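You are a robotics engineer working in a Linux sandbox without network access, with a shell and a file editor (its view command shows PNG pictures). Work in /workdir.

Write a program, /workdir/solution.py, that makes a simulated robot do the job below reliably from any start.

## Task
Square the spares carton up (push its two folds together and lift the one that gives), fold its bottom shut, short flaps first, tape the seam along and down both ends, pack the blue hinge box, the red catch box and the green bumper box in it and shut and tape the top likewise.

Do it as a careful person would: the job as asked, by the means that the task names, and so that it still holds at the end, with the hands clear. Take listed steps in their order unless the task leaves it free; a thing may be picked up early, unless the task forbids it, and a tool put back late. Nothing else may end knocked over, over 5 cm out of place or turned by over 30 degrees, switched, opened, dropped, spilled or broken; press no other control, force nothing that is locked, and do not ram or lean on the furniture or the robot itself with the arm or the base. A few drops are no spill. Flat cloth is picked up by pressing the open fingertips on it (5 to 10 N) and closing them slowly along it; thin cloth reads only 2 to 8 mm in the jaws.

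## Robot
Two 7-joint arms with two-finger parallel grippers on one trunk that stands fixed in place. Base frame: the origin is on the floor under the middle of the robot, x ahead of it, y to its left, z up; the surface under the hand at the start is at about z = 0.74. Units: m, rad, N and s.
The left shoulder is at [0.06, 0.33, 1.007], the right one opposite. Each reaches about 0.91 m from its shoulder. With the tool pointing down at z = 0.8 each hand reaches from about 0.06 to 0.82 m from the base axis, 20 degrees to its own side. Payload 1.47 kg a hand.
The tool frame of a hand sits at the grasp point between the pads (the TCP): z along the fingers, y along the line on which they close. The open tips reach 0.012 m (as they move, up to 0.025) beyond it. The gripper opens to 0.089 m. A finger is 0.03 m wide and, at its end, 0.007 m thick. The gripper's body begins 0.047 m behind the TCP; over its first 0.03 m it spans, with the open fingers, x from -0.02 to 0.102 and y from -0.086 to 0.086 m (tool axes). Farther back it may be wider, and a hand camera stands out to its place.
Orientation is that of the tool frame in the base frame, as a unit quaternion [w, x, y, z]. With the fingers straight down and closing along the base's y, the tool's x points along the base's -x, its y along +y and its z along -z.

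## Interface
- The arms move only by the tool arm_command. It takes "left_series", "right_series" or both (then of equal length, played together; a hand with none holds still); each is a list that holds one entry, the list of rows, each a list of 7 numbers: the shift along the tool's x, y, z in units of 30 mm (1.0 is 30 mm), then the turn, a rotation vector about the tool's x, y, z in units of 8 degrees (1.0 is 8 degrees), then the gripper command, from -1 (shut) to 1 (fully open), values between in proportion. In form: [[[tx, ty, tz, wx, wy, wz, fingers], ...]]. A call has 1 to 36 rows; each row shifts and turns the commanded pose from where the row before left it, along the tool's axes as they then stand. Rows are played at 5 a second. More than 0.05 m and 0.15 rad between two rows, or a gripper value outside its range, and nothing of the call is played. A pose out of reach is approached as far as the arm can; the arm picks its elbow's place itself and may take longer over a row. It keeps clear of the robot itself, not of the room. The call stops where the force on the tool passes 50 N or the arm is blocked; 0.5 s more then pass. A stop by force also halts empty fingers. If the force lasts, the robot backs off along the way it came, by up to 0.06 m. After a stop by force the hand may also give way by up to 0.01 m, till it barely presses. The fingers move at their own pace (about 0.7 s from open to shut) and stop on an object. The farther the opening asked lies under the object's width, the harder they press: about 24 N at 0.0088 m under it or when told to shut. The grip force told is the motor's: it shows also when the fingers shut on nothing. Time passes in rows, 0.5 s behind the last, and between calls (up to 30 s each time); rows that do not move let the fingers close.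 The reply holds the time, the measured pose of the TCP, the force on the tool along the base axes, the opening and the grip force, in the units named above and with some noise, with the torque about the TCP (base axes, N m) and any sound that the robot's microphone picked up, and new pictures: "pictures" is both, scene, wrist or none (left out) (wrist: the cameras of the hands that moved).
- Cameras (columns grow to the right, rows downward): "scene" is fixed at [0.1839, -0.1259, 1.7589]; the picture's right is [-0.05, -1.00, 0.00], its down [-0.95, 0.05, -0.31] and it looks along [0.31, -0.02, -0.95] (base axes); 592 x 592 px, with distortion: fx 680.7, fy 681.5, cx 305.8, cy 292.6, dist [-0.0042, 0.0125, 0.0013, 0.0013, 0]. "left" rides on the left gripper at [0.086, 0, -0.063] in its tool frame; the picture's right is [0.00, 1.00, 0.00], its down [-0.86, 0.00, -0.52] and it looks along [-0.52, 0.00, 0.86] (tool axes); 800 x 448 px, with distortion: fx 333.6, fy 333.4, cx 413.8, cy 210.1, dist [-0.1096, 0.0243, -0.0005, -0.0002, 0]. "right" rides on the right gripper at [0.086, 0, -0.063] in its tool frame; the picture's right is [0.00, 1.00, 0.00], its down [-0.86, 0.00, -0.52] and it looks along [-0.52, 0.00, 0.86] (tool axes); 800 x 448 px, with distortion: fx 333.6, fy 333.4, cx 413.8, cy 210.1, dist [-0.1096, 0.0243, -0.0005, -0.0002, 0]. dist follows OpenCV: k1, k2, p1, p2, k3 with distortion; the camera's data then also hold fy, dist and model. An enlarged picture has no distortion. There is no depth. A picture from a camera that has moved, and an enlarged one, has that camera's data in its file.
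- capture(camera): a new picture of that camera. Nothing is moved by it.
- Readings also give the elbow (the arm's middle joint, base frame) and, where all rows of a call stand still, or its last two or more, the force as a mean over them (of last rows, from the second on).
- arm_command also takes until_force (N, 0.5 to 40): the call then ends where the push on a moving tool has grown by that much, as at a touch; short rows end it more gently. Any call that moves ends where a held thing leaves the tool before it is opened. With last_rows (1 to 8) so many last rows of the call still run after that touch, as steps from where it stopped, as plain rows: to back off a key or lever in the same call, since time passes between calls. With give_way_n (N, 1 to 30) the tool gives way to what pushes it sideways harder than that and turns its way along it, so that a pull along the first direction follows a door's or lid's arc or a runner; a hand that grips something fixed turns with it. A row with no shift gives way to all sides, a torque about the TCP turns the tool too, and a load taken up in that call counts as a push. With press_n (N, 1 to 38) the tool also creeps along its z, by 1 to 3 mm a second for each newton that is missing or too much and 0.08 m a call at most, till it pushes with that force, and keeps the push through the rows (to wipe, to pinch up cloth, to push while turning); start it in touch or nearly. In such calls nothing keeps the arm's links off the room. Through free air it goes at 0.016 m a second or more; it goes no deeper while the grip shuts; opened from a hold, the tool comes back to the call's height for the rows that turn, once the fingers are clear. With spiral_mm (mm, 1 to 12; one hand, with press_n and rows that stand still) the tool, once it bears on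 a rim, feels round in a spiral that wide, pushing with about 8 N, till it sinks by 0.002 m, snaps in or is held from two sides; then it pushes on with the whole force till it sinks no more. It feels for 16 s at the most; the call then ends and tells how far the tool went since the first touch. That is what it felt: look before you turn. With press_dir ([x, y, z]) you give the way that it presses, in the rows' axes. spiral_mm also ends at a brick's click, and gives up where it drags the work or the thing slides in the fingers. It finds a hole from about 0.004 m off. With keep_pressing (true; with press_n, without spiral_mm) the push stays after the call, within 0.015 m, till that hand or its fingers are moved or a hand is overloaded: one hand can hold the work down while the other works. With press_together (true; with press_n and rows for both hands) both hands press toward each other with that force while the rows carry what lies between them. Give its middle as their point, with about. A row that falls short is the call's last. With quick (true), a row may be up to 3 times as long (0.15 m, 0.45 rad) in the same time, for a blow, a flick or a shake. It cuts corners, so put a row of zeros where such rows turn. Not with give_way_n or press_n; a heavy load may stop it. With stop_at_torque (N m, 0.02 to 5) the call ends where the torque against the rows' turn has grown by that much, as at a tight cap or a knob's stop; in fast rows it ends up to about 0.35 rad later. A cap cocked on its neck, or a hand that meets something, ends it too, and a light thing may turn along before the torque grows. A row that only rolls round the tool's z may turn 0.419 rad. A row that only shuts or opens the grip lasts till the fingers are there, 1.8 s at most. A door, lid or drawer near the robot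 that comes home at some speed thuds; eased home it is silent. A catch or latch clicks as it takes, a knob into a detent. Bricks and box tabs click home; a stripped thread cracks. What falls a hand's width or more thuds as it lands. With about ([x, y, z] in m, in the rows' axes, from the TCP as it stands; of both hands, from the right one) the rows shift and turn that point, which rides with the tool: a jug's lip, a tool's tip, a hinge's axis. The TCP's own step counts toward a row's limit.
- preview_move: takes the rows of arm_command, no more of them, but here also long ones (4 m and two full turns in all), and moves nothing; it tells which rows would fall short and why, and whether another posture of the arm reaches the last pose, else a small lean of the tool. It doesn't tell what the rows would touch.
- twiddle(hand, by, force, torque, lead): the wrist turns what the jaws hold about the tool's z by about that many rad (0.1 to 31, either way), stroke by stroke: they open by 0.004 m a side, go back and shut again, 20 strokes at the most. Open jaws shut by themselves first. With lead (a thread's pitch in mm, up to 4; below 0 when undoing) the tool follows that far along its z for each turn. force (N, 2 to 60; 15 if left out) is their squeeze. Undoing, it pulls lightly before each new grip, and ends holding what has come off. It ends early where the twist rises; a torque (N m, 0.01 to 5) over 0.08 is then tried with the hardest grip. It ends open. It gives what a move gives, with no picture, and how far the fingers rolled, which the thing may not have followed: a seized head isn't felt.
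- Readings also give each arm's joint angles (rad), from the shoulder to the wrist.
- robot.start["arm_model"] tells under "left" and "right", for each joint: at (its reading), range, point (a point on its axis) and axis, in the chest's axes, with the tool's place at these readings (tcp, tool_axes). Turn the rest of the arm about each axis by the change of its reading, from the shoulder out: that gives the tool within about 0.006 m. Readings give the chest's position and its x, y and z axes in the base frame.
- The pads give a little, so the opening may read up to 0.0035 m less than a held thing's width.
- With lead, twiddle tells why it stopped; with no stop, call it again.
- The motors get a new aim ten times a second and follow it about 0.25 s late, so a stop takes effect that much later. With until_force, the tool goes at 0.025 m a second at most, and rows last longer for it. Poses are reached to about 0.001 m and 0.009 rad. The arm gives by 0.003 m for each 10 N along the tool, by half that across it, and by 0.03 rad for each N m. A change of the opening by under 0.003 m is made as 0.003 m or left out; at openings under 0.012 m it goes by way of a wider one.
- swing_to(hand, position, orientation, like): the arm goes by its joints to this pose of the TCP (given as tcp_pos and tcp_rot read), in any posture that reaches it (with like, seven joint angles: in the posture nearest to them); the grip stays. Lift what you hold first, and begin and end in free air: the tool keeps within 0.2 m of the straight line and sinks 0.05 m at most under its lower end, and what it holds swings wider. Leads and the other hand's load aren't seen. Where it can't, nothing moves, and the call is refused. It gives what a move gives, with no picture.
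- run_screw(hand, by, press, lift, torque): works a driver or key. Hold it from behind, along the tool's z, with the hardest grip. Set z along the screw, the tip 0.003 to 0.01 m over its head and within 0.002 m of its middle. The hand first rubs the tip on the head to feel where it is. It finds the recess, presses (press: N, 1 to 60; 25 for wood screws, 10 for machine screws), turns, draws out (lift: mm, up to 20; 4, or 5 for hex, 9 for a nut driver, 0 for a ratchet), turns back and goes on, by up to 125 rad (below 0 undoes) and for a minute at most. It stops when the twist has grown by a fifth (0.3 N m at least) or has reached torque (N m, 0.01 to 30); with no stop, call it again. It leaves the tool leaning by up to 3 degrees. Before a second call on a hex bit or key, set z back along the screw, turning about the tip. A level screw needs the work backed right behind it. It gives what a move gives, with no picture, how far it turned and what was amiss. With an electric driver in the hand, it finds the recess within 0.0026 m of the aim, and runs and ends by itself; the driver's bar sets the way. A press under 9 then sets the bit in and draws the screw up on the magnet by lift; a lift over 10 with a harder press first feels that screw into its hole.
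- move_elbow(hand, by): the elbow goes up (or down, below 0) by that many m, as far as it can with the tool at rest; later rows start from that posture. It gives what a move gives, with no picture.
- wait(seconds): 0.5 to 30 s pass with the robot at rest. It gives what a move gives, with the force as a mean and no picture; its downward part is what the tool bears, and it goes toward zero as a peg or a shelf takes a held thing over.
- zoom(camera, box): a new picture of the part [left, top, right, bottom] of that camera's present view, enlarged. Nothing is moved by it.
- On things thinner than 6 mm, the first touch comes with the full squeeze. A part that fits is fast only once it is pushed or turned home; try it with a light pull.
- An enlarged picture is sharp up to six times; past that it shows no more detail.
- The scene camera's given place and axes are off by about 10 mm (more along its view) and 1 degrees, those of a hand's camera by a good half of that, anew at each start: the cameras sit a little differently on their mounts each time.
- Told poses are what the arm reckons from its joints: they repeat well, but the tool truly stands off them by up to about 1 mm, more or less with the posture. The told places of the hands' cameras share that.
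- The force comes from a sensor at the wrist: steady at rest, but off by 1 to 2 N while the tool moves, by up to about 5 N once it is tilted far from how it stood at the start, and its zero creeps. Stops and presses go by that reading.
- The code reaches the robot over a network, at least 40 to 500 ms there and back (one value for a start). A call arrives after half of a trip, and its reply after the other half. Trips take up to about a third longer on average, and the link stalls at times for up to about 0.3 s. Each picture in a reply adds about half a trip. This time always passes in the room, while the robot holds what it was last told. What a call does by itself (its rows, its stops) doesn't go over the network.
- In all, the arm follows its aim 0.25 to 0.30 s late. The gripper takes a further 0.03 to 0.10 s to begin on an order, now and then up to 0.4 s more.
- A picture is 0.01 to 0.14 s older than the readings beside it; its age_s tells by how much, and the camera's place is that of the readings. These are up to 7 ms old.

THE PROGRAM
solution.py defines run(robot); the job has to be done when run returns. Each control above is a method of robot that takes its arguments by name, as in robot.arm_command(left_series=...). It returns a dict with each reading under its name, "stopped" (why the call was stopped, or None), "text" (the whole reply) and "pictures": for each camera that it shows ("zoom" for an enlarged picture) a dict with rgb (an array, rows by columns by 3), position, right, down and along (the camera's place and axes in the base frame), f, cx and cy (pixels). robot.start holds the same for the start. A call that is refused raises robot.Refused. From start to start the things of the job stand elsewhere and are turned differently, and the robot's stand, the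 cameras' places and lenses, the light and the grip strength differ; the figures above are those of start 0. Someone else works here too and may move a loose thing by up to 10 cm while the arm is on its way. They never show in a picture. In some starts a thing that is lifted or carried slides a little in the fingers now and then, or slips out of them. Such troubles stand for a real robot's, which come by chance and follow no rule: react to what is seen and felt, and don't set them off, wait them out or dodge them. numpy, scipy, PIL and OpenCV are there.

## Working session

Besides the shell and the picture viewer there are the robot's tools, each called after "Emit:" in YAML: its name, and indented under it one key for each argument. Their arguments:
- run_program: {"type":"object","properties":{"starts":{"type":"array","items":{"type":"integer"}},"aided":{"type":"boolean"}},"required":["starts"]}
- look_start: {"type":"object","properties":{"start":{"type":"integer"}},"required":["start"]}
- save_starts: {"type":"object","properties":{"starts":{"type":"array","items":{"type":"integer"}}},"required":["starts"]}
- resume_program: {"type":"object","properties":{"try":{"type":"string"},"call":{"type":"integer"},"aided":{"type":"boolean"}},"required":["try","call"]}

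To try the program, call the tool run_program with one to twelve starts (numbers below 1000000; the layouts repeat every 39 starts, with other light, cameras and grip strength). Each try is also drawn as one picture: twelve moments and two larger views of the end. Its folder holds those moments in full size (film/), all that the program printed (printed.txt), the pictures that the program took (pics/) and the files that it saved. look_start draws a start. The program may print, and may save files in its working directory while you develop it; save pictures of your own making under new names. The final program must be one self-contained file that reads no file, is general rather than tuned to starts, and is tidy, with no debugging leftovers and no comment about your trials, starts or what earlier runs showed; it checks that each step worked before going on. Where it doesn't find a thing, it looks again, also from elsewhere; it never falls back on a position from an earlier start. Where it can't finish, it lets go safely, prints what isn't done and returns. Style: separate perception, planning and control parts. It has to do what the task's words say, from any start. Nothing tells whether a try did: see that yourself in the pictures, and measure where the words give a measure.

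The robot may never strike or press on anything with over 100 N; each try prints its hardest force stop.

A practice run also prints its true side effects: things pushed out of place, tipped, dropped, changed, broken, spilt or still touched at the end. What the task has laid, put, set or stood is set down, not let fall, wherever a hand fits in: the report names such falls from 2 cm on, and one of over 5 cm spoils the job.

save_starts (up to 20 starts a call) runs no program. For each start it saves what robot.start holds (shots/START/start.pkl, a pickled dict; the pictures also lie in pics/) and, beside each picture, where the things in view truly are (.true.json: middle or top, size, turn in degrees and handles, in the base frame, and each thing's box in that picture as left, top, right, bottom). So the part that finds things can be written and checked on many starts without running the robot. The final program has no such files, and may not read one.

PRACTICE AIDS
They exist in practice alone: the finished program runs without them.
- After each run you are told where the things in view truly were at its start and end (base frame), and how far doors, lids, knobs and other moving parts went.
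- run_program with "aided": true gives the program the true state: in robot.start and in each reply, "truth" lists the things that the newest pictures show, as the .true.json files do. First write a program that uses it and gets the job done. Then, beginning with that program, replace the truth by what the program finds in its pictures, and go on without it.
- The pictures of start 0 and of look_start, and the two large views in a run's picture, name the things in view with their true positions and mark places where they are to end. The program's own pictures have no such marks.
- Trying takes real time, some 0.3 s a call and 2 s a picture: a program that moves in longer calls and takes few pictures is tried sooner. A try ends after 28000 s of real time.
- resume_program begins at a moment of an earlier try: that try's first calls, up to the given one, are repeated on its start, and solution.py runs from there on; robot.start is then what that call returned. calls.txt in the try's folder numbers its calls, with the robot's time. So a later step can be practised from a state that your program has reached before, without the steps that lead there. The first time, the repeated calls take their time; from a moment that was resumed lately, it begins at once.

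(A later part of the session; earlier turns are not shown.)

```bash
            raise Failure(f"a hand {why}")
        return why is not None

    def push(self, wanted, most, free=None, give=0.0006):
        """Shifts the hands in short steps until each pushes as wanted: {hand: [(direction, force), ...]}.

        No hand goes farther than `most`. `free` is what the hands felt before they touched,
        and `give` about how far they yield for each newton.
        """
        free, start = free or self.forces(), dict(self.aim)
        pushes = [(hand, way, force) for hand in wanted for way, force in wanted[hand]]
        slack = np.array([0.8 + 0.06 * force for _, _, force in pushes])
        gains, last = np.full(len(pushes), give), np.zeros(len(pushes))
        for _ in range(20):
            missing = np.array([force + (self.forces()[hand] - free[hand]) @ way for hand, way, force in pushes])
            steps = np.clip(missing * gains, -0.006, 0.006) * (abs(missing) > slack)
            gains[steps * last < 0] /= 3
            last = np.where(steps == 0, last, steps)
            if abs(steps).max() < 0.0003:
                return
            goals = {hand: self.aim[hand] for hand in wanted}
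            for (hand, way, _), step in zip(pushes, steps):
                goals[hand] = goals[hand].moved(way * step)
            if any(norm(goals[hand].p - start[hand].p) > most for hand in wanted):
                break
            self.move(goals, speed=0.03)
        if np.any(missing > 2 * slack):
            raise Failure("a hand found nothing to push on")

    def grip(self, hand, width):
        """Shuts the jaws. Tells whether they hold something of this width."""
        self._play({hand: [self.aim[hand].opened(SHUT)] * 3})
        if abs(self.pose(hand).gap - width) < 0.005:
            self.loads[hand] = width
        return hand in self.loads

    def release(self, hand, gap):
        self.loads.pop(hand, None)
        self._play({hand: [self.aim[hand].opened(gap)] * 3})

    def set_down(self, hand, pose, gap):
        """Lowers what the hand holds from just above `pose` until it stands, and opens the jaws to `gap`."""
        self.touch({hand: pose.moved(-Z * 0.012).opened(None)}, force=2.5, speed=0.015)
        self.release(hand, gap)

    # ---- through free air

    def rise(self, hands, height, speed=0.2):
        """Lifts those of the hands that are lower straight up to `height`, as far as their reach allows."""
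        low = {hand: self.models[hand].within_reach(self.aim[hand].at_height(height))
               for hand in hands if self.aim[hand].p[2] < height - 0.005}
        why = low and self.attempt(low, speed=speed, hold=0)
        if why in (BLOCKED, DROPPED):
            raise Failure(f"a hand {why}")

    def travel(self, goals):
        """Goes straight to the goals, each wrist turning the way round that its joints allow."""
        planned = {hand: self.models[hand].posture(goal, self.joints(hand))[0] for hand, goal in goals.items()}
        paths = {hand: self.models[hand].transit(self.aim[hand], goal, self.joints(hand), planned[hand])
                 for hand, goal in goals.items()}
        why = TOO_FAR
        if all(paths.values()):
            count = max(map(len, paths.values()))
            why = self._play({hand: path + path[-1:] * (count + 2 - len(path)) for hand, path in paths.items()})
        if why in (BLOCKED, DROPPED):
            raise Failure(f"a hand {why}")
        for hand, goal in goals.items():
            if why or is_contorted(self.joints(hand), planned[hand]):
                self.swing(hand, goal)
            self._settle(hand)

    def go_over(self, goals, height):
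        """Rises to `height`, and travels at no less to above the goals."""
        self.rise(goals, height)
        self.travel({hand: self.models[hand].within_reach(goal.at_height(max(goal.p[2], height)))
                     for hand, goal in goals.items()})

    def swing(self, hand, goal):
        """Goes to `goal` by the joints, into the arm's usual posture."""
        x, y, z, w = Rotation.from_matrix(goal.R).as_quat().tolist()
        like, _ = self.models[hand].posture(goal)
        try:
            self._note(self.robot.swing_to(hand=hand, position=goal.p.tolist(), orientation=[w, x, y, z],
                                           like=like.tolist()))
        except self.robot.Refused as refusal:
            raise Failure(f"the {hand} arm found no way ({refusal})") from None
        self._settle(hand)
        self.move({hand: goal})
        self._settle(hand)
E
cat > prog/p4_job.py <<'E'


# ======================================================================================
# The job: knowing where things are
# ======================================================================================

class Scene:
    """Looks at the things on the table, and remembers where they were seen last."""

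    def __init__(self, arms):
        self.arms = arms
        self.cameras = {hand: Camera() for hand in HANDS}
        self.carton = self.gun = None
        self.boxes = dict.fromkeys(BOX_SIZES)  # those that are not packed yet

    @property
    def safe_height(self):
        """A height at which the hands pass over the carton."""
        if not self.carton or self.carton.corner < rad(15):
            return 0.88
        return {LYING: 0.97, BOTTOM_UP: 1.05, UPRIGHT: 0.99}[self.carton.stance]

    def others(self, colour):
        return [box for box in self.boxes.values() if box.colour != colour]

    def glance(self, *hands):
        """Pictures from where the hands are."""
        return [View(self.arms.picture(hand), self.cameras[hand], self.arms.pose(hand)) for hand in hands]

    def look(self, poses, hands=HANDS):
        self.arms.go_over({hand: poses[hand] for hand in hands}, self.safe_height)
        return self.glance(*hands)

    def search(self, name, find, views=(), hands=HANDS):
        """Finds a small thing in the views, or else by looking over the table from one place after another."""
        found = find(views)
        for ahead in (0.62, 0.74, 0.46):
            if found[1] < SURE:
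                found = best_of([found, find(self.look(overviews(ahead), hands))])
        if found[1] < SURE / 2:
            raise Failure(f"the {name} was nowhere to be seen")
        return found[0]

    def survey(self):
        """Finds the flat carton, calibrates the cameras on it, and finds the gun and the boxes."""
        for hand, pose in overviews(0.62).items():
            self.arms.swing(hand, pose)
        views = self.glance(*HANDS)
        for turn in np.radians([0, 15, -15]):
            middle = spot_flat_carton(views)[0].middle
            views += self.look(looks_at(middle, turn))
            views += self.look(looks_at(middle, turn + rad(35), 0.2, 0.24))
            carton, support = find_flat_carton(views, list(self.cameras.values()))
            if support > SURE + 0.1:
                break
        else:
            raise Failure("the flat carton was nowhere to be seen")
        self.carton = carton
        views = [View(view.picture, view.camera, view.tool) for view in views]  # the fingers' places are known now
        self.gun = self.search("tape gun", find_gun, views)
        self.see_boxes(views)

    def see_boxes(self, views):
        for colour in self.boxes:
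            self.boxes[colour] = self.search(f"{colour} box", partial(find_box, colour=colour, gun=self.gun), views)

    def see_box(self, colour, hand):
        """Looks at a box from where the hand is. Tells whether it lies about where it was thought to."""
        last = self.boxes[colour]
        box = self.search(f"{colour} box", partial(find_box, colour=colour, gun=self.gun), self.glance(hand))
        self.boxes[colour] = replace(box, heading=last.heading + wrap(box.heading - last.heading, pi))
        return box.is_at(last, 0.02, rad(15))

    def see_gun(self):
        """Looks at the gun from above. Tells whether it lies about where it was thought to."""
        last = self.gun
        self.arms.go_over({"right": above_gun(last)}, self.safe_height)
        self.arms.move({"right": above_gun(last)})
        self.gun = self.search("tape gun", find_gun, self.glance("right"), ("right",))
        return self.gun.place.is_near(last.place, 0.02, rad(10))

    def see_gun_hold(self):
        """The right hand's pose in the axes of the gun that it holds, or None if the gun does not show."""
        hold, support = find_gun_hold(self.glance("right")[0], GUN_HOLD)
        return hold if support > SURE else None

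    def see_carton(self, *guesses, hands=HANDS, views=()):
        """Finds the carton, as it was or like one of the guesses, in the views or else from one place after another."""
        guesses = [*guesses, self.carton]
        self.carton = guesses[0]
        found = find_carton(views, guesses) if views else (None, 0.0)
        for turn, out, up in ((0.0, 0.27, 0.33), (rad(35), 0.27, 0.36), (rad(10), 0.2, 0.42)):
            if found[1] < SURE:
                views = self.look(looks_at(self.carton.middle, turn, out, up), hands)
                found = find_carton(views, guesses)
        if found[1] < SURE:
            raise Failure("the carton could not be made out")
        self.carton = found[0]
        return views

    def see_flaps(self, angles, **options):
        """Finds the standing carton, whose upper flaps should be at these angles in degrees now."""
        return self.see_carton(replace(self.carton, flaps=np.r_[np.radians(angles), self.carton.flaps[4:]]), **options)


# ======================================================================================
# The job: its steps
# ======================================================================================

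class Job:
    """The steps. Each starts from what has been seen, checks what it did, and may be run again after a failure."""

    def __init__(self, robot):
        self.arms = Arms(robot)
        self.scene = Scene(self.arms)
        self.gun_home = None
        self.taken_from = {}  # the pose in which a hand gripped the box that it holds
        self.slots = list(SLOTS)

    @property
    def carton(self):
        return self.scene.carton

    def steps(self):
        return [("finding the things", self.scene.survey),
                ("squaring the carton", self.square_carton),
                ("shutting and taping the bottom", partial(self.seal, BOTTOM_UP)),
                ("turning the carton over", partial(self.bring_carton, UPRIGHT)),
                ("packing the boxes", self.pack),
                ("shutting and taping the top", partial(self.seal, UPRIGHT)),
                ("taking the hands away", partial(self.step_aside, *HANDS))]

    def persist(self, step, tries=4):
        """Runs a step; after a failure lets go, looks at everything anew and runs it again."""
        for tried in range(1, tries + 1):
            try:
                if tried > 1 and self.carton:
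                    self.scene.see_carton()
                    self.scene.see_boxes(self.scene.look(overviews(0.62)))
                return step()
            except Failure:
                self.let_go()
                if tried == tries:
                    raise

    def let_go(self):
        """Lifts the hands clear, and puts what they hold back where it came from."""
        arms = self.arms
        with suppress(Failure):
            arms.rise(HANDS, 1.0, speed=0.06)
        for hand, pose in self.taken_from.items():
            with suppress(Failure):
                if hand in arms.loads:
                    self.put_box(hand, pose)
        self.taken_from.clear()
        with suppress(Failure):
            if self.gun_home:
                self.return_gun()

    def go_over(self, goals):
        self.arms.go_over(goals, self.scene.safe_height)

    def step_aside(self, *hands):
        away = {hand: ASIDE[hand] for hand in hands if not self.arms.aim[hand].is_near(ASIDE[hand], 0.05, 1.0)}
        if away:
            self.go_over(away)

    # ---- moving boxes

    def hover_at_box(self, colour, hand, pose):
        """Takes the hand to `pose` above a box. Tells whether the box still lies there."""
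        self.step_aside(*(other for other in HANDS if other != hand))
        self.go_over({hand: pose.opened(OPEN)})
        self.arms.move({hand: pose.opened(OPEN)})
        return self.scene.see_box(colour, hand) and self.arms.aim[hand].is_near(pose, 0.01, 0.1)

    def pick_box(self, colour, grasp):
        """Takes the box and lifts it. Tells whether that worked."""
        arms, hand = self.arms, grasp.hand
        if not self.hover_at_box(colour, hand, grasp.pose(self.scene.boxes[colour]).moved(Z * HOVER)):
            return False
        box = self.scene.boxes[colour]
        pose = grasp.pose(box)
        arms.move({hand: pose.moved(Z * 0.035)})
        if (not arms.touch({hand: [pose, pose]}, force=5.0) and lies_there(self.scene.glance(hand)[0], box)
                and arms.grip(hand, grasp.width(box))):
            self.taken_from[hand] = pose
            arms.move({hand: arms.aim[hand].moved(Z * 0.05)}, speed=0.1)
            return True
        arms.release(hand, pose.gap)
        arms.move({hand: [pose.moved(Z * 0.04), pose.moved(Z * HOVER).opened(OPEN)]})
        self.scene.see_box(colour, hand)
        return False

    def put_box(self, hand, pose):
        """Sets the box that the hand holds down on the table."""
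        self.go_over({hand: pose.opened(None)})
        self.arms.move({hand: pose.moved(Z * 0.045).opened(None)})
        self.arms.set_down(hand, pose, pose.gap)
        self.arms.move({hand: [pose.moved(Z * 0.04), pose.moved(Z * HOVER).opened(OPEN)]})

    def park_box(self, colour):
        """Tries to move a box to a free place beside the work. Tells whether there was a way to try."""
        box, others = self.scene.boxes[colour], self.scene.others(colour)
        grasp = moving_grasp(box, others, self.arms.models)
        place = grasp and parking(box, grasp, others, self.carton, self.arms.models)
        if place and self.pick_box(colour, grasp):
            self.put_box(grasp.hand, grasp.pose(place))
            self.scene.boxes[colour] = place
            self.scene.see_box(colour, grasp.hand)
        return bool(place)

    def pull_box(self, colour):
        """Draws a box that cannot be gripped where it lies toward the robot, under the fingertips."""
        arms, box = self.arms, self.scene.boxes[colour]
        hand = min(HANDS, key=lambda hand: norm(arms.models[hand].shoulder[:2] - box.xy))
        if self.hover_at_box(colour, hand, pull_path(box, hand, arms.models)[0].moved(Z * 0.08).backed(0.05)):
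            start, end = pull_path(self.scene.boxes[colour], hand, arms.models)
            arms.move({hand: [start.moved(Z * 0.03), start.moved(Z * 0.004)]}, speed=0.06)
            arms.push({hand: [(-Z, 6.0)]}, most=0.025)
            arms.move({hand: end.at_height(arms.aim[hand].p[2])}, speed=0.06)
            arms.move({hand: [end.moved(Z * 0.03), end.moved(Z * 0.08).backed(0.05).opened(OPEN)]})
            self.scene.see_box(colour, hand)

    def park_boxes(self, is_due):
        """Parks the boxes for which `is_due` holds."""
        for _ in range(10):
            due = [box.colour for box in sorted(self.scene.boxes.values(), key=lambda box: box.xy[0]) if is_due(box)]
            if not due:
                return
            if not any(self.park_box(colour) for colour in due):
                self.pull_box(due[0])
        raise Failure("a box could not be moved out of the way")

    def is_unhandy(self, box):
        return not packing_grasp(box, self.scene.others(box.colour), self.arms.models)

    # ---- squaring

    def square_carton(self):
        for _ in range(8):
            if self.carton.corner > rad(76):
                return
            flat = self.carton.corner < rad(15)
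            if not self.carton.is_at(FOR_SQUARING, 0.025 if flat else 0.045, rad(7 if flat else 10)):
                self.park_boxes(lambda box: in_the_way(box, self.carton))
                self.slide_carton(FOR_SQUARING)
            elif flat:
                self.park_boxes(lambda box: in_the_way(box, self.carton) or self.is_unhandy(box))
                self.lift_fold()
            else:
                self.bend_past_square()
        raise Failure("the carton did not come square")

    def slide_carton(self, goal):
        arms, carton = self.arms, self.carton
        paths = drag_path(carton, goal)
        starts = {hand: path[0] for hand, path in paths.items()}
        self.go_over(starts)
        arms.move(shifted(starts, Z * (0.04 + WIDTH * sin(carton.corner))))
        free = arms.forces()
        arms.approach(shifted(starts, Z * 0.006), force=12.0)
        arms.push({hand: [(-Z, 9.0)] for hand in HANDS}, most=0.03, free=free)
        arms.move({hand: [pose.at_height(arms.aim[hand].p[2]) for pose in path] for hand, path in paths.items()},
                  speed=0.08)
        self.scene.see_carton(replace(goal, corner=carton.corner))

    def lift_fold(self):
        """Pushes the two folds together and lifts the one that gives."""
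        arms, carton = self.arms, self.carton
        starts = {"left": at_fold(carton, "left", rad(8), 0.012), "right": at_fold(carton, "right", rad(17), 0.012)}
        self.go_over(starts)
        arms.move(shifted(starts, Z * 0.045))
        arms.approach(shifted(starts, Z * 0.003))
        free = arms.forces()
        arms.push({hand: [(-Z, 3.0)] for hand in HANDS}, most=0.015)
        resting = dict(arms.aim)
        arms.push({hand: [(-SIDE[hand] * carton.along, 32.0), (-Z, 3.0)] for hand in HANDS}, most=0.06, free=free)
        squeeze = sum((resting[hand].p - arms.aim[hand].p) @ carton.along * SIDE[hand] - 0.012 for hand in HANDS) / 2
        lift = partial(lift_path, carton, parted(arms.aim, carton, squeeze))
        arms.move(lift(squeeze, np.radians([4, 7, 10])), speed=0.012)
        arms.move(lift(squeeze, np.radians([15, 25, 40])), speed=0.03)
        if (arms.forces()["right"] - free["right"]) @ carton.along < 11.0:  # more: it rises in one piece, still flat
            arms.move(lift(squeeze, np.radians([50, 60, 68])), speed=0.04)
            arms.move(lift(0.0, np.radians([55, 40, 30])), speed=0.08)
        else:
            arms.move(lift(0.0, np.radians([25, 10, 3])), speed=0.05)
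        arms.move(parted({hand: arms.aim[hand] for hand in HANDS}, carton, 0.02))
        self.scene.see_carton(replace(carton, corner=rad(27)))

    def bend_past_square(self):
        """Pushes the lifted fold over so far that the carton is square once it has sprung back."""
        arms, carton = self.arms, self.carton

        def poses(corner):
            return {"left": backstop(carton, corner), "right": straddle(carton, corner, -0.005)}

        apart = parted(poses(carton.corner), carton, 0.008)
        self.go_over(apart)
        arms.move(shifted(apart, Z * 0.05), speed=0.1)
        arms.approach(apart)
        arms.push({hand: [(-SIDE[hand] * carton.along, 3.0)] for hand in HANDS}, most=0.025)
        seated = sum(arms.aim[hand].p - pose.p for hand, pose in poses(carton.corner).items()) / 2
        carton = replace(carton, xy=carton.xy + seated[:2])
        self.scene.carton = replace(carton, corner=rad(85))
        arms.move(together([poses(corner) for corner in np.linspace(carton.corner + rad(5), rad(108), 12)]), speed=0.045)
        arms.move({"right": straddle(carton, rad(108), 0.003)}, speed=0.03)
        arms.move({"left": [arms.aim["left"].moved(Z * up - carton.along * out) for out, up in ((0.05, 0.025), (0.11, 0.07))]})
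        arms.move({"right": [straddle(carton, corner, 0.003) for corner in np.radians([116, 124, 130, 135])]}, speed=0.04)
        arms.wait(3)
        arms.move({"right": [straddle(carton, corner, 0.0) for corner in np.radians([125, 115, 105, 95])]
                   + [straddle(carton, corner, -0.006).moved(carton.along * 0.005) for corner in np.radians([85, 72])]},
                  speed=0.06)
        self.scene.see_carton()

    # ---- turning

    def bring_carton(self, stance):
        """Stands the carton at the place for taping."""
        for _ in range(6):
            if self.carton.is_at(replace(FOR_TAPING, stance=stance), 0.025, rad(7)):
                return
            self.carry(*next_carry(self.carton, stance))
        raise Failure(f"the carton could not be stood {stance}")

    def carry(self, goal, rolls):
        """Clamps the carton by its ends and sets it down as `goal`, the hands rolling from one angle to the other."""
        arms, carton = self.arms, self.carton
        touching = clamp(carton.middle, carton.heading, rolls[0])
        self.go_over(parted(touching, carton, 0.06))
        arms.move(shifted(parted(touching, carton, 0.06), Z * 0.03), speed=0.1)
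        arms.approach(together([parted(touching, carton, distance) for distance in (0.03, 0.004)]))
        arms.push({hand: [(-SIDE[hand] * carton.along, 11.0)] for hand in HANDS}, most=0.025)
        spread = (arms.aim["right"].p - touching["right"].p) @ carton.along
        arms.attempt(carry_path(carton, goal, rolls, spread), speed=0.1)
        held = {hand: arms.aim[hand] for hand in HANDS}
        lowest = clamp(goal.middle - Z * 0.008, goal.heading, rolls[1], spread)["left"].p[2]
        arms.attempt(shifted(held, Z * (lowest - held["left"].p[2])), speed=0.015, hold=0, until_force=2.5)
        outward = unit(held["right"].p - held["left"].p)
        arms.move({hand: arms.aim[hand].moved(SIDE[hand] * outward * 0.035) for hand in HANDS}, speed=0.05)
        self.scene.see_carton(goal)

    # ---- shutting and taping

    def seal(self, stance):
        """Folds the upper end shut and tapes it."""
        self.bring_carton(stance)
        for _ in range(3):
            if max(self.carton.flaps[[0, 2]]) < rad(20):
                self.fold_short_flaps()
            if min(self.carton.flaps[[1, 3]]) > rad(82):
                break
        free = self.fold_long_flaps()
        self.pick_gun()
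        self.tape(free)
        self.return_gun()
        views = self.scene.see_flaps([90, 90, 90, 90])
        views += self.scene.look(looks_at(self.carton.middle, rad(55), 0.27, 0.3), ("right",))
        if min(self.carton.flaps[[0, 2]]) < rad(75) or min(find_tape(views, self.carton)) < 0.7:
            raise Failure("the tape does not run along the seam and down both ends")

    def fold_short_flaps(self):
        """Bends them far into the carton and holds them there, so that they spring back only to level."""
        arms, carton = self.arms, self.carton
        poses_at = partial(on_short_flaps, carton)
        first = min(carton.flaps[[1, 3]]) - rad(25)
        self.go_over(poses_at(first))
        arms.approach(poses_at(first))
        arms.move(sweep(poses_at, first, rad(149)), speed=0.05)
        arms.wait(15)
        arms.move(sweep(poses_at, rad(149), rad(65)), speed=0.08)
        self.scene.see_flaps(np.degrees(carton.flaps[:4]) * [1, 0, 1, 0] + [0, 85, 0, 85])

    def fold_long_flaps(self):
        """Folds them down, and leaves the left hand holding its one. Returns what the hands felt when free."""
        arms, carton = self.arms, self.carton
        poses_at = partial(on_long_flaps, carton)
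        first = min(carton.flaps[[0, 2]]) - rad(22)
        behind = {hand: pose.backed(0.06) for hand, pose in poses_at(first).items()}
        self.go_over(behind)
        arms.move(behind)
        arms.approach(poses_at(first))
        free = arms.forces()
        if arms.touch(sweep(poses_at, first, max(first, rad(60))), force=13.0):
            arms.move(together([poses_at(first), behind]), speed=0.05)
            raise Failure("the long flaps jammed")
        arms.move(sweep(poses_at, max(first, rad(60)), rad(93)), speed=0.04)
        arms.push({"right": [(-Z, 12.0)]}, most=0.02, free=free)
        nearer = sweep(partial(poses_at, radius=0.026), rad(25), rad(90))  # leaves the seam free for the gun
        arms.move({"left": sweep(poses_at, rad(90), rad(35))["left"] + nearer["left"]}, speed=0.06)
        arms.push({"left": [(-Z, 16.0)]}, most=0.03, free=free)
        arms.move({"right": sweep(poses_at, rad(90), rad(40))["right"]}, speed=0.08)
        self.hold_flap(free)
        self.scene.see_flaps([90, 90, 55, 90], hands=("right",))
        if self.carton.flaps[0] < rad(75):
            raise Failure("the left hand does not hold its flap down")
        return free

    def hold_flap(self, free):
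        self.arms.push({"left": [(-Z, 20.0), (self.carton.across, 0.0)]}, most=0.03, free=free)

    def pick_gun(self):
        arms = self.arms
        for _ in range(4):
            if not self.scene.see_gun():
                continue
            gun = self.scene.gun
            pose = gun.place.then(GUN_HOLD).opened(GUN_GAP)
            arms.move({"right": pose.moved(Z * 0.05)})
            if not arms.touch({"right": [pose, pose]}, force=5.0) and arms.grip("right", GUN_HANDLE_WIDTH):
                hold = self.scene.see_gun_hold()
                if hold and hold.is_near(GUN_HOLD, 0.008, rad(6)):
                    self.gun_home = self.gun_home or gun.place
                    arms.move({"right": arms.aim["right"].moved(Z * 0.10)}, speed=0.08)
                    return
            arms.release("right", GUN_GAP)
            arms.move({"right": pose.moved(Z * 0.10)})
        raise Failure("the tape gun could not be gripped")

    def return_gun(self):
        """Lays the gun where it came from, and makes sure that it lies there."""
        arms = self.arms
        for _ in range(3):
            if "right" not in arms.loads:
                self.scene.see_gun()
                if self.scene.gun.place.is_near(self.gun_home, 0.03, rad(15)):
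                    self.gun_home = None
                    return
                self.pick_gun()
            if arms.aim["right"].p[2] > self.gun_home.p[2] + 0.13:
                arms.travel({"right": carrying_pose(self.carton)})
            pose = self.gun_home.then(self.scene.see_gun_hold() or GUN_HOLD)
            arms.travel({"right": pose.moved(Z * 0.10)})
            arms.move({"right": pose.moved(Z * 0.02)}, speed=0.08)
            arms.set_down("right", pose, GUN_GAP)
            arms.move({"right": arms.aim["right"].moved(Z * 0.08)})
            self.scene.gun = Gun(self.gun_home)
        raise Failure("the tape gun could not be put back")

    def tape(self, free):
        """Tapes the seam with the gun in the right hand, then takes both hands off the carton."""
        arms = self.arms
        arms.travel({"right": carrying_pose(self.carton)})
        hold = self.scene.see_gun_hold()
        if not hold or not hold.is_near(GUN_HOLD, 0.02, rad(12)):
            raise Failure("the tape gun has slipped in the fingers")
        self.hold_flap(free)
        self.lay_tape(hold)
        arms.travel({"right": carrying_pose(self.carton)})
        arms.move({"left": arms.aim["left"].moved(Z * 0.04)}, speed=0.05)

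    def lay_tape(self, hold):
        """Rolls up the far end, along the seam and down the near end, and cuts the tape there."""
        arms, carton = self.arms, self.carton
        end = LENGTH / 2 + CARD + ROLLER_RADIUS

        def go(*stations, speed):
            """Takes the roller through stations: along the seam, up from it, and the gun's tilt in degrees."""
            arms.move({"right": [taping_pose(carton, hold, along, up, rad(tilt)) for along, up, tilt in stations]},
                      speed=speed, spin=0.4)

        def press(way, force, free=None):
            """Presses the roller on the carton, and tells how far it had to go."""
            before = arms.aim["right"].p
            arms.push({"right": [(way, force)]}, most=0.035, free=free, give=0.0009)
            return (arms.aim["right"].p - before) @ way

        go((-end - 0.015, 0.07, 20), speed=0.15)
        go((-end - 0.015, 0.0, 8), (-end - 0.012, -0.03, 2), (-end - 0.005, -0.044, 0), speed=0.08)
        wall = -end - 0.005 + press(carton.along, 5.0)
        go((wall, -0.005, 6), speed=0.03)
        go((-end - 0.006, 0.0, 8), (-end - 0.006, 0.065, 20), (-0.092, 0.065, 20), speed=0.08)
        free = arms.forces()
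        go((-0.092, 0.014, 20), speed=0.04)  # the roller brings the right-hand flap down
        top = 0.014 - press(-Z, 10.0, free)
        go((-0.05, top, 27), (0.0, top, 38), (0.05, top, 50), (0.094, top, 58), speed=0.035)
        go((0.105, 0.018, 58), (end + 0.01, 0.012, 58), (end + 0.012, -0.008, 58), speed=0.05)
        wall = end + 0.012 - press(-carton.along, 6.0)
        go((wall, -0.043, 58), speed=0.03)
        go((end + 0.01, -0.042, 58), (end + 0.02, -0.04, 30), speed=0.05)  # tilted so, the blade meets the wall
        press(-carton.along, 4.0)
        go((end + 0.045, -0.02, 30), (end + 0.045, 0.05, 20), speed=0.08)

    # ---- packing

    def pack(self):
        for _ in range(12):
            if not self.scene.boxes:
                return
            self.bring_carton(UPRIGHT)
            if max(self.carton.flaps[[0, 2]]) > rad(-30):
                self.splay_long_flaps()
                continue
            # A box that lies on its side goes last, into the middle, where the short flaps pass over it.
            colour = min(self.scene.boxes, key=lambda colour: self.scene.boxes[colour].size[2] > 0.039)
            self.park_boxes(lambda box: box.colour == colour and self.is_unhandy(box))
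            self.step_aside("right")
            if len(self.slots) == 1:
                self.spread_boxes()
            self.pack_box(colour)
        raise Failure(f"these boxes are not in the carton: {', '.join(self.scene.boxes)}")

    def splay_long_flaps(self):
        """Bends them outward, to make room for the hand."""
        arms, carton = self.arms, self.carton
        poses_at = partial(inside_long_flaps, carton)
        first = max(carton.flaps[[0, 2]]) + rad(20)
        self.go_over(poses_at(first))
        arms.approach(poses_at(first))
        arms.move(sweep(poses_at, first, rad(-92)), speed=0.05)
        arms.wait(5)
        arms.move(sweep(poses_at, rad(-92), rad(-20)), speed=0.08)
        self.scene.see_flaps([-48, 0, -48, 0])

    def spread_boxes(self):
        """Pushes the first two boxes to the carton's ends."""
        arms, pose = self.arms, spreading_pose(self.carton)
        self.go_over({"left": pose})
        arms.move({"left": pose.moved(Z * 0.11)}, speed=0.06)
        arms.approach({"left": pose}, force=4.0)
        arms.move({"left": [pose.opened(gap) for gap in (0.03, 0.045, 0.058, 0.068, 0.068)]})
        arms.release("left", 0.055)
        arms.move({"left": arms.aim["left"].moved(Z * 0.2)})

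    def pack_box(self, colour):
        arms, scene = self.arms, self.scene
        grasp = packing_grasp(scene.boxes[colour], scene.others(colour), arms.models)
        if not self.pick_box(colour, grasp):
            return
        box = scene.boxes[colour]
        above, pose = packing_path(self.carton, grasp, box, self.slots[0])
        self.go_over({"left": above})
        arms.move({"left": above})
        if not arms.touch({"left": pose.moved(Z * 0.01)}, force=5.0):
            arms.touch({"left": pose.moved(-Z * 0.012)}, force=2.5, speed=0.015)
        if arms.aim["left"].p[2] > pose.p[2] + 0.02:
            arms.move({"left": above}, speed=0.06)
            raise Failure(f"the {colour} box did not go down to the carton's floor")
        arms.release("left", box.size[1] + 0.006)
        arms.move({"left": [arms.aim["left"].backed(0.03), above]}, speed=0.06)
        views = scene.see_carton(views=scene.glance("left"))
        if not shows_inside(views, self.carton, colour):
            raise Failure(f"the {colour} box is not seen in the carton")
        del scene.boxes[colour], self.slots[0]


def run(robot):
    job = Job(robot)
    steps = job.steps()
    for i, (name, step) in enumerate(steps):
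        try:
            job.persist(step)
        except Failure as failure:
            print(f"Stopped while {name}: {failure}. Not done: {', '.join(name for name, _ in steps[i:])}.")
            return
    print("The carton is packed, and taped at the bottom and the top.")
E
python3 - <<'E'
f='/workdir/prog/p1_perception.py'; s=open(f).read()
s=s.replace('''def shows_inside(''','''def lies_there(view, box):
    """Whether the box still lies where it did."""
    seen, support = fit_box(view, box, (20, 12, 8, 5, 3))
    return support > 0.3 and seen.is_at(box, 0.008, rad(10))


def shows_inside(''')
open(f,'w').write(s)
E
```

```text
(no output)
```

```bash
cd /workdir; ls; ls prog tools; wc -l prog/*.py; cat tools/mk.py; cat prog/dev.py
```

```text
__pycache__
exp
out
pics
prog
prog_ctx4
runs
shots
solution.py
src
start0
tools
prog:
dev.py
p0_base.py
p1_perception.py
p2_planning.py
p3_control.py
p4_job.py

tools:
P.py
V.py
b.sh
bundle.py
ev.py
g.py
hand.py
inhand.py
k0.py
l.sh
lg.sh
lk.py
lq.sh
m.py
mk.py
opt1.py
rect.py
s.sh
t1.py
t2.py
t3.py
  143 prog/dev.py
  286 prog/p0_base.py
  391 prog/p1_perception.py
  396 prog/p2_planning.py
  207 prog/p3_control.py
  556 prog/p4_job.py
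 1979 total
#!/usr/bin/env python3
"""mk.py final | mk.py [-t] [-s TRY:CALL] [-f first] [-l last] [-x exp.py]"""
import sys,argparse,base64,glob,os,py_compile
os.chdir('/workdir')
src=''.join(open(f).read() for f in sorted(glob.glob('prog/p[0-9]*.py')))
if sys.argv[1:]!=['final']:
    a=argparse.ArgumentParser(); a.add_argument('-t',action='store_true'); a.add_argument('-s'); a.add_argument('-f',type=int,default=0); a.add_argument('-l',type=int,default=99); a.add_argument('-x'); a=a.parse_args()
    st=None
    if a.s:
        t,n=a.s.split(':'); st=base64.b64encode(open(glob.glob(f'runs/{t}*/states/{int(n):04d}.pkl')[0],'rb').read()).decode()
    src+=f"\nDEV={dict(truth=a.t,state=st,first=a.f,last=a.l)!r}\n"+open('prog/dev.py').read()+(open(a.x).read() if a.x else '')
open('solution.py','w').write(src); py_compile.compile('solution.py',doraise=True); print('built',len(src.split('\n')))


# ================= DEV HARNESS (not part of the final program) =================
import base64, pickle, time, traceback, os, functools
from scipy.optimize import least_squares
LOGF = open('log.txt', 'w'); JLOG = open('joints.txt', 'w')
def log(*a): print(*a, file=LOGF, flush=True)
def f3(v, n=3): return '(' + ','.join(('%.' + str(n) + 'f') % x for x in v) + ')'
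def show(t):
    if isinstance(t, Carton): return f"{t.stance} {f3(t.xy,4)} h{math.degrees(t.heading):.1f} a{math.degrees(t.corner):.1f} {f3(np.degrees(t.flaps),0)}"
    if isinstance(t, Box): return f"{t.colour} {f3(t.xy,4)} h{math.degrees(t.heading):.1f}"
    if isinstance(t, Gun): return f"gun {f3(t.xy,4)} h{math.degrees(t.heading):.1f}"
    if isinstance(t, Pose): return f"pose {f3(t.p,4)} z{f3(t.R[:,2])}"
    return str(t)
class Spy:
    def __init__(s, r, n, model):
        s._r = r; s.n = n; s.start = dict(r.start); s.Refused = r.Refused; s.job = None; s.truth = None
        if model: s.start.update(model)
    def __getattr__(s, name):
        def call(**k):
            try: r = getattr(s._r, name)(**k)
            except s.Refused as e: s.n += 1; log(f'[{s.n}] {name} REFUSED {e}'); raise
            s.n += 1; s.truth = r.get('truth')
            if name in ('capture', 'zoom'): return r
            B = np.c_[s.job.carton.along, s.job.carton.across, Z] if s.job and s.job.carton else np.eye(3)
            o = f"[{s.n}] {r['clock']:.0f}s " + (name if name != 'arm_command' else 'x%d' % len([v for kk, v in k.items() if 'series' in kk][0][0]))
            for h in HANDS:
                F = B.T @ r[h + '_ft_force']
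                if h + '_series' in k or norm(F) > 4 or k.get('hand') == h:
                    o += f" |{h[0]} F{f3(F,1)}"
                    if s.job and h + '_series' in k:
                        e = B.T @ (np.array(r[h + '_tcp_pos']) - s.job.arms.aim[h].p) * 1000
                        if norm(e) > 1.5: o += f" e{f3(e,0)}"
                        w, x, y, z = r[h + '_tcp_rot']; e = np.degrees(B.T @ rotation_vector(Rotation.from_quat([x, y, z, w]).as_matrix() @ s.job.arms.aim[h].R.T))
                        if norm(e) > .8: o += f" r{f3(e,1)}"
                    if r[h + '_gripper_force'] > 3 and r[h + '_finger_gap'] > .003: o += ' g%.1f' % (r[h + '_finger_gap'] * 1000)
            odd = [l for l in r['text'].split('\n') if not l.startswith(('left_', 'right_', 'chest', 'clock', 'left joints', 'right joints'))]
            if odd: o += ' !! ' + ' '.join(odd).replace('approached as far as the arm can', '').replace('the force on the tool changed by as much as was asked', 'touch').split('; the commanded')[0][:160]
            if 'out of reach' in r['text'] or name in ('swing_to', 'move_elbow'): o += ''.join(f" {h[0]}q{f3(r[h + '_joint angles'],2)} el{f3(r[h + '_elbow'],2)}" for h in HANDS if h + ' hand out' in r['text'] or k.get('hand') == h)
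            log(o); JLOG.write(f"{s.n} " + ' '.join(f3(r[h + '_joint angles'],2) + f3(r[h + '_elbow'],2) for h in HANDS) + '\n'); JLOG.flush(); return r
        return call

class TView:
    pass
def things(views):
    return {t['name']: t for v in views for t in (v.truth or [])}
def true_carton(views, guess):
    T = {k.replace('spares carton', '').strip(): t for k, t in things(views).items() if 'carton' in k}
    if guess is None or guess.stance == LYING and not guess.flaps.any():
        t = T['inside']; h = rad(t['yaw'])
        a = rad(T['left wall']['now']) if 'left wall' in T else (rad(180 - T['back wall']['now']) if 'back wall' in T else guess.corner)
        return Carton(LYING, np.array(t['top'][:2]) + .045 * level(h + pi / 2)[:2], h if guess is None else guess.heading + wrap(h - guess.heading), a)
    F = [t for k, t in T.items() if k.endswith('flap')]; P = np.array([t['pivot'] for t in F])
    def hinges(c): return np.array([w.middle + e * w.axes[:, 2] * w.half[2] for e in (1, -1) for w in c.walls()])
    def res(v):
        H = hinges(guess.with_parameters(np.r_[v, guess.flaps])); d = P[:, None] - H[None]
        return np.r_[d[np.arange(len(P)), np.linalg.norm(d, axis=2).argmin(1)].ravel(), 1e-3 * (v[3] - guess.corner)]
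    v0 = guess.parameters()[:4].copy(); v0[:2] += (P.mean(0) - guess.middle)[:2] * (len(P) == 8)
    r = least_squares(res, v0); c = guess.with_parameters(np.r_[r.x, guess.flaps]); fl = guess.flaps.copy()
    for t, i in zip(F, np.linalg.norm(P[:, None] - hinges(c)[None], axis=2).argmin(1)): fl[i] = rad(t['now'])
    if abs(r.fun).max() > .004: log('   truth misfit', len(P), abs(r.fun).max())
    return replace(c, flaps=fl)
def true_box(views, colour):
    t = [t for k, t in things(views).items() if k.startswith(colour) and 'box' in k]
    if t and t[0]['tilt'] > 3: log('   box tilted', t[0])
    return Box(colour, np.array(t[0]['centre'][:2]), rad(t[0]['yaw']), BOX_SIZES[colour]) if t else None
def true_gun(views):
    t = next((t for k, t in things(views).items() if 'tape gun' in k), None)
    return Gun(np.array(t['centre'][:2]), rad(t['yaw'])) if t else None
def true_hold(view):
    t = next((t for k, t in things([view]).items() if 'tape gun' in k), None); p, R = view.tool.p, view.tool.R
    if not t: return None
    c = R.T @ (np.array(t['centre']) - p); h = R.T @ (np.array(t['handles'][0]) - p)
    v = GUN_HOLD.R.T @ Y; u = c - h; u = unit(u - v * (u @ v)); G = np.c_[u, v, np.cross(u, v)]
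    return Pose(-G.T @ c, G.T)
def keep(spy, tag, views, **more):
    os.makedirs('looks', exist_ok=True)
    pickle.dump(dict(tag=tag, more={k: (type(v).__name__, v.__dict__) if hasattr(v, '__dict__') else v for k, v in more.items()},
                     views=[dict(v.raw, rgb=cv2.imencode('.png', v.raw['rgb'])[1], hand=v.hand, tool=(v.tool.p, v.tool.R), truth=v.truth) for v in views]),
                open(f'looks/{spy.n:04d}_{tag}_{len(os.listdir("looks"))}.pkl', 'wb'))
class TruthEyes:
    def __init__(s, arms): s.arms = arms
    def take(s, *hands):
        out = []
        for h in hands:
            v = TView(); v.raw = s.arms.picture(h); v.hand = h; v.truth = s.arms.robot.truth; v.tool = s.arms.pose(h); out.append(v)
        return out
    def _r(s, tag, views, result, **more):
        keep(s.arms.robot, tag, views, result=result, **more); log('  >>', tag, show(result)); return result
    def flat_carton(s, views): return s._r('flat', views, true_carton(views, None))
    def calibrate(s, views, c): return s._r('calibrate', views, true_carton(views, None))
    def carton(s, views, guess): return s._r('carton', views, true_carton(views, guess), guess=guess)
    def box(s, views, colour, near=None): return s._r('box', views[-2:], true_box(views, colour), colour=colour)
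    def gun(s, views): return s._r('gun', views[-2:], true_gun(views) or s.arms.robot.job.gun)
    def gun_hold(s, view): return s._r('hold', [view], true_hold(view) or Pose(np.array([-.0594, -.0183, .0025]), leaning(X, rad(50.2), X)))
if DEV['truth']: Eyes = TruthEyes

def pack_state(job):
    def enc(o):
        if isinstance(o, (Carton, Box, Gun, Pose, Grasp)): return ('@', type(o).__name__, o.__dict__)
        if isinstance(o, dict): return {k: enc(v) for k, v in o.items()}
        return o
    return dict(job={k: enc(v) for k, v in job.__dict__.items() if k not in ('arms', 'eyes')}, aim=enc(job.arms.aim),
                eyes={k: v for k, v in job.eyes.__dict__.items() if k != 'arms'}, n=job.arms.robot.n,
                model={k: job.arms.robot.start[k] for k in ('arm_model', 'chest position', 'chest axes')})
def dec(o):
    if isinstance(o, tuple) and len(o) == 3 and isinstance(o[0], str) and o[0] == '@': return globals()[o[1]](**o[2])
    if isinstance(o, dict): return {k: dec(v) for k, v in o.items()}
    return o
def traced(name, f):
    @functools.wraps(f)
    def g(self, *a, **k):
        log(f'-- {name}', *[show(x) for x in a if not isinstance(x, (dict, list))], f'@{self.arms.robot.n}')
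        pickle.dump(pack_state(self), open(f'states/{self.arms.robot.n:04d}.pkl', 'wb'))
        return f(self, *a, **k)
    return g
os.makedirs('states', exist_ok=True)
for _n, _f in list(vars(Job).items()):
    if callable(_f) and not _n.startswith('_') and _n not in ('steps', 'look', 'others', 'holds', 'set_down', 'see_box', 'see_carton'): setattr(Job, _n, traced(_n, _f))
def snap(job, half=.22, at=None):
    r = job.arms.robot; cam = dict(position=np.array([.184, -.126, 1.759]), right=np.array([-.05, -1, 0]), down=np.array([-.95, .05, -.31]), along=np.array([.31, -.02, -.95]))
    if 'scene' in r.start.get('pictures', {}): cam = {k: np.array(r.start['pictures']['scene'][k]) for k in cam}
    d = (job.carton.middle if at is None else at) - cam['position']; z = d @ cam['along']; k = half * 680 / z
    u = np.clip(300 + 680 * (d @ cam['right']) / z, k, 592 - k); v = np.clip(296 + 680 * (d @ cam['down']) / z, k, 592 - k)
    r.zoom(camera='scene', box=[int(u - k), int(v - k), int(u + k), int(v + k)])
    log('   snap', ' '.join(f"{''.join(w[:2] if i == 0 else w[0] for i, w in enumerate(t['name'].split()[2:]))}={t['now']:.0f}" for t in r.truth or [] if 'now' in t),
        *[f"{t['name'][:3]}{f3(np.c_[job.carton.along, job.carton.across, Z].T @ (np.array(t['centre']) - on_table(job.carton.xy)))}y{(t['yaw'] - math.degrees(job.carton.heading)) % 180:.0f}t{t['tilt']:.0f}" for t in r.truth or [] if t['name'].endswith(' box') and norm(np.array(t['centre'][:2]) - job.carton.xy) < .15])
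def run(robot):
    st = pickle.loads(base64.b64decode(DEV['state'])) if DEV['state'] else None
    spy = Spy(robot, st['n'] if st else 0, st and st['model']); job = Job(spy); spy.job = job; t0 = time.process_time()
    if st: job.__dict__.update(dec(st['job'])); job.arms.aim = dec(st['aim']); job.eyes.__dict__.update(st['eyes'])
    try:
        if 'experiment' in globals(): experiment(job)
        else:
            for i, (name, step) in list(enumerate(job.steps()))[DEV['first']:DEV['last']]:
                log(f'==== step {i} {name} @{spy.n}'); step()
        log('FINISHED')
    except Exception as e:
        log('FAILED', ''.join(traceback.format_exception(e)[-4:]) if not isinstance(e, Failure) else repr(e) + ' in ' + '>'.join(f.name for f in traceback.extract_tb(e.__traceback__) if f.name != 'g'))
        print('FAILED', repr(e))
        try: snap(job, .3)
        except Exception: pass
    pickle.dump(pack_state(job), open(f'states/{spy.n:04d}.pkl', 'wb')); log('end @%d cpu %.0f' % (spy.n, time.process_time() - t0))
```

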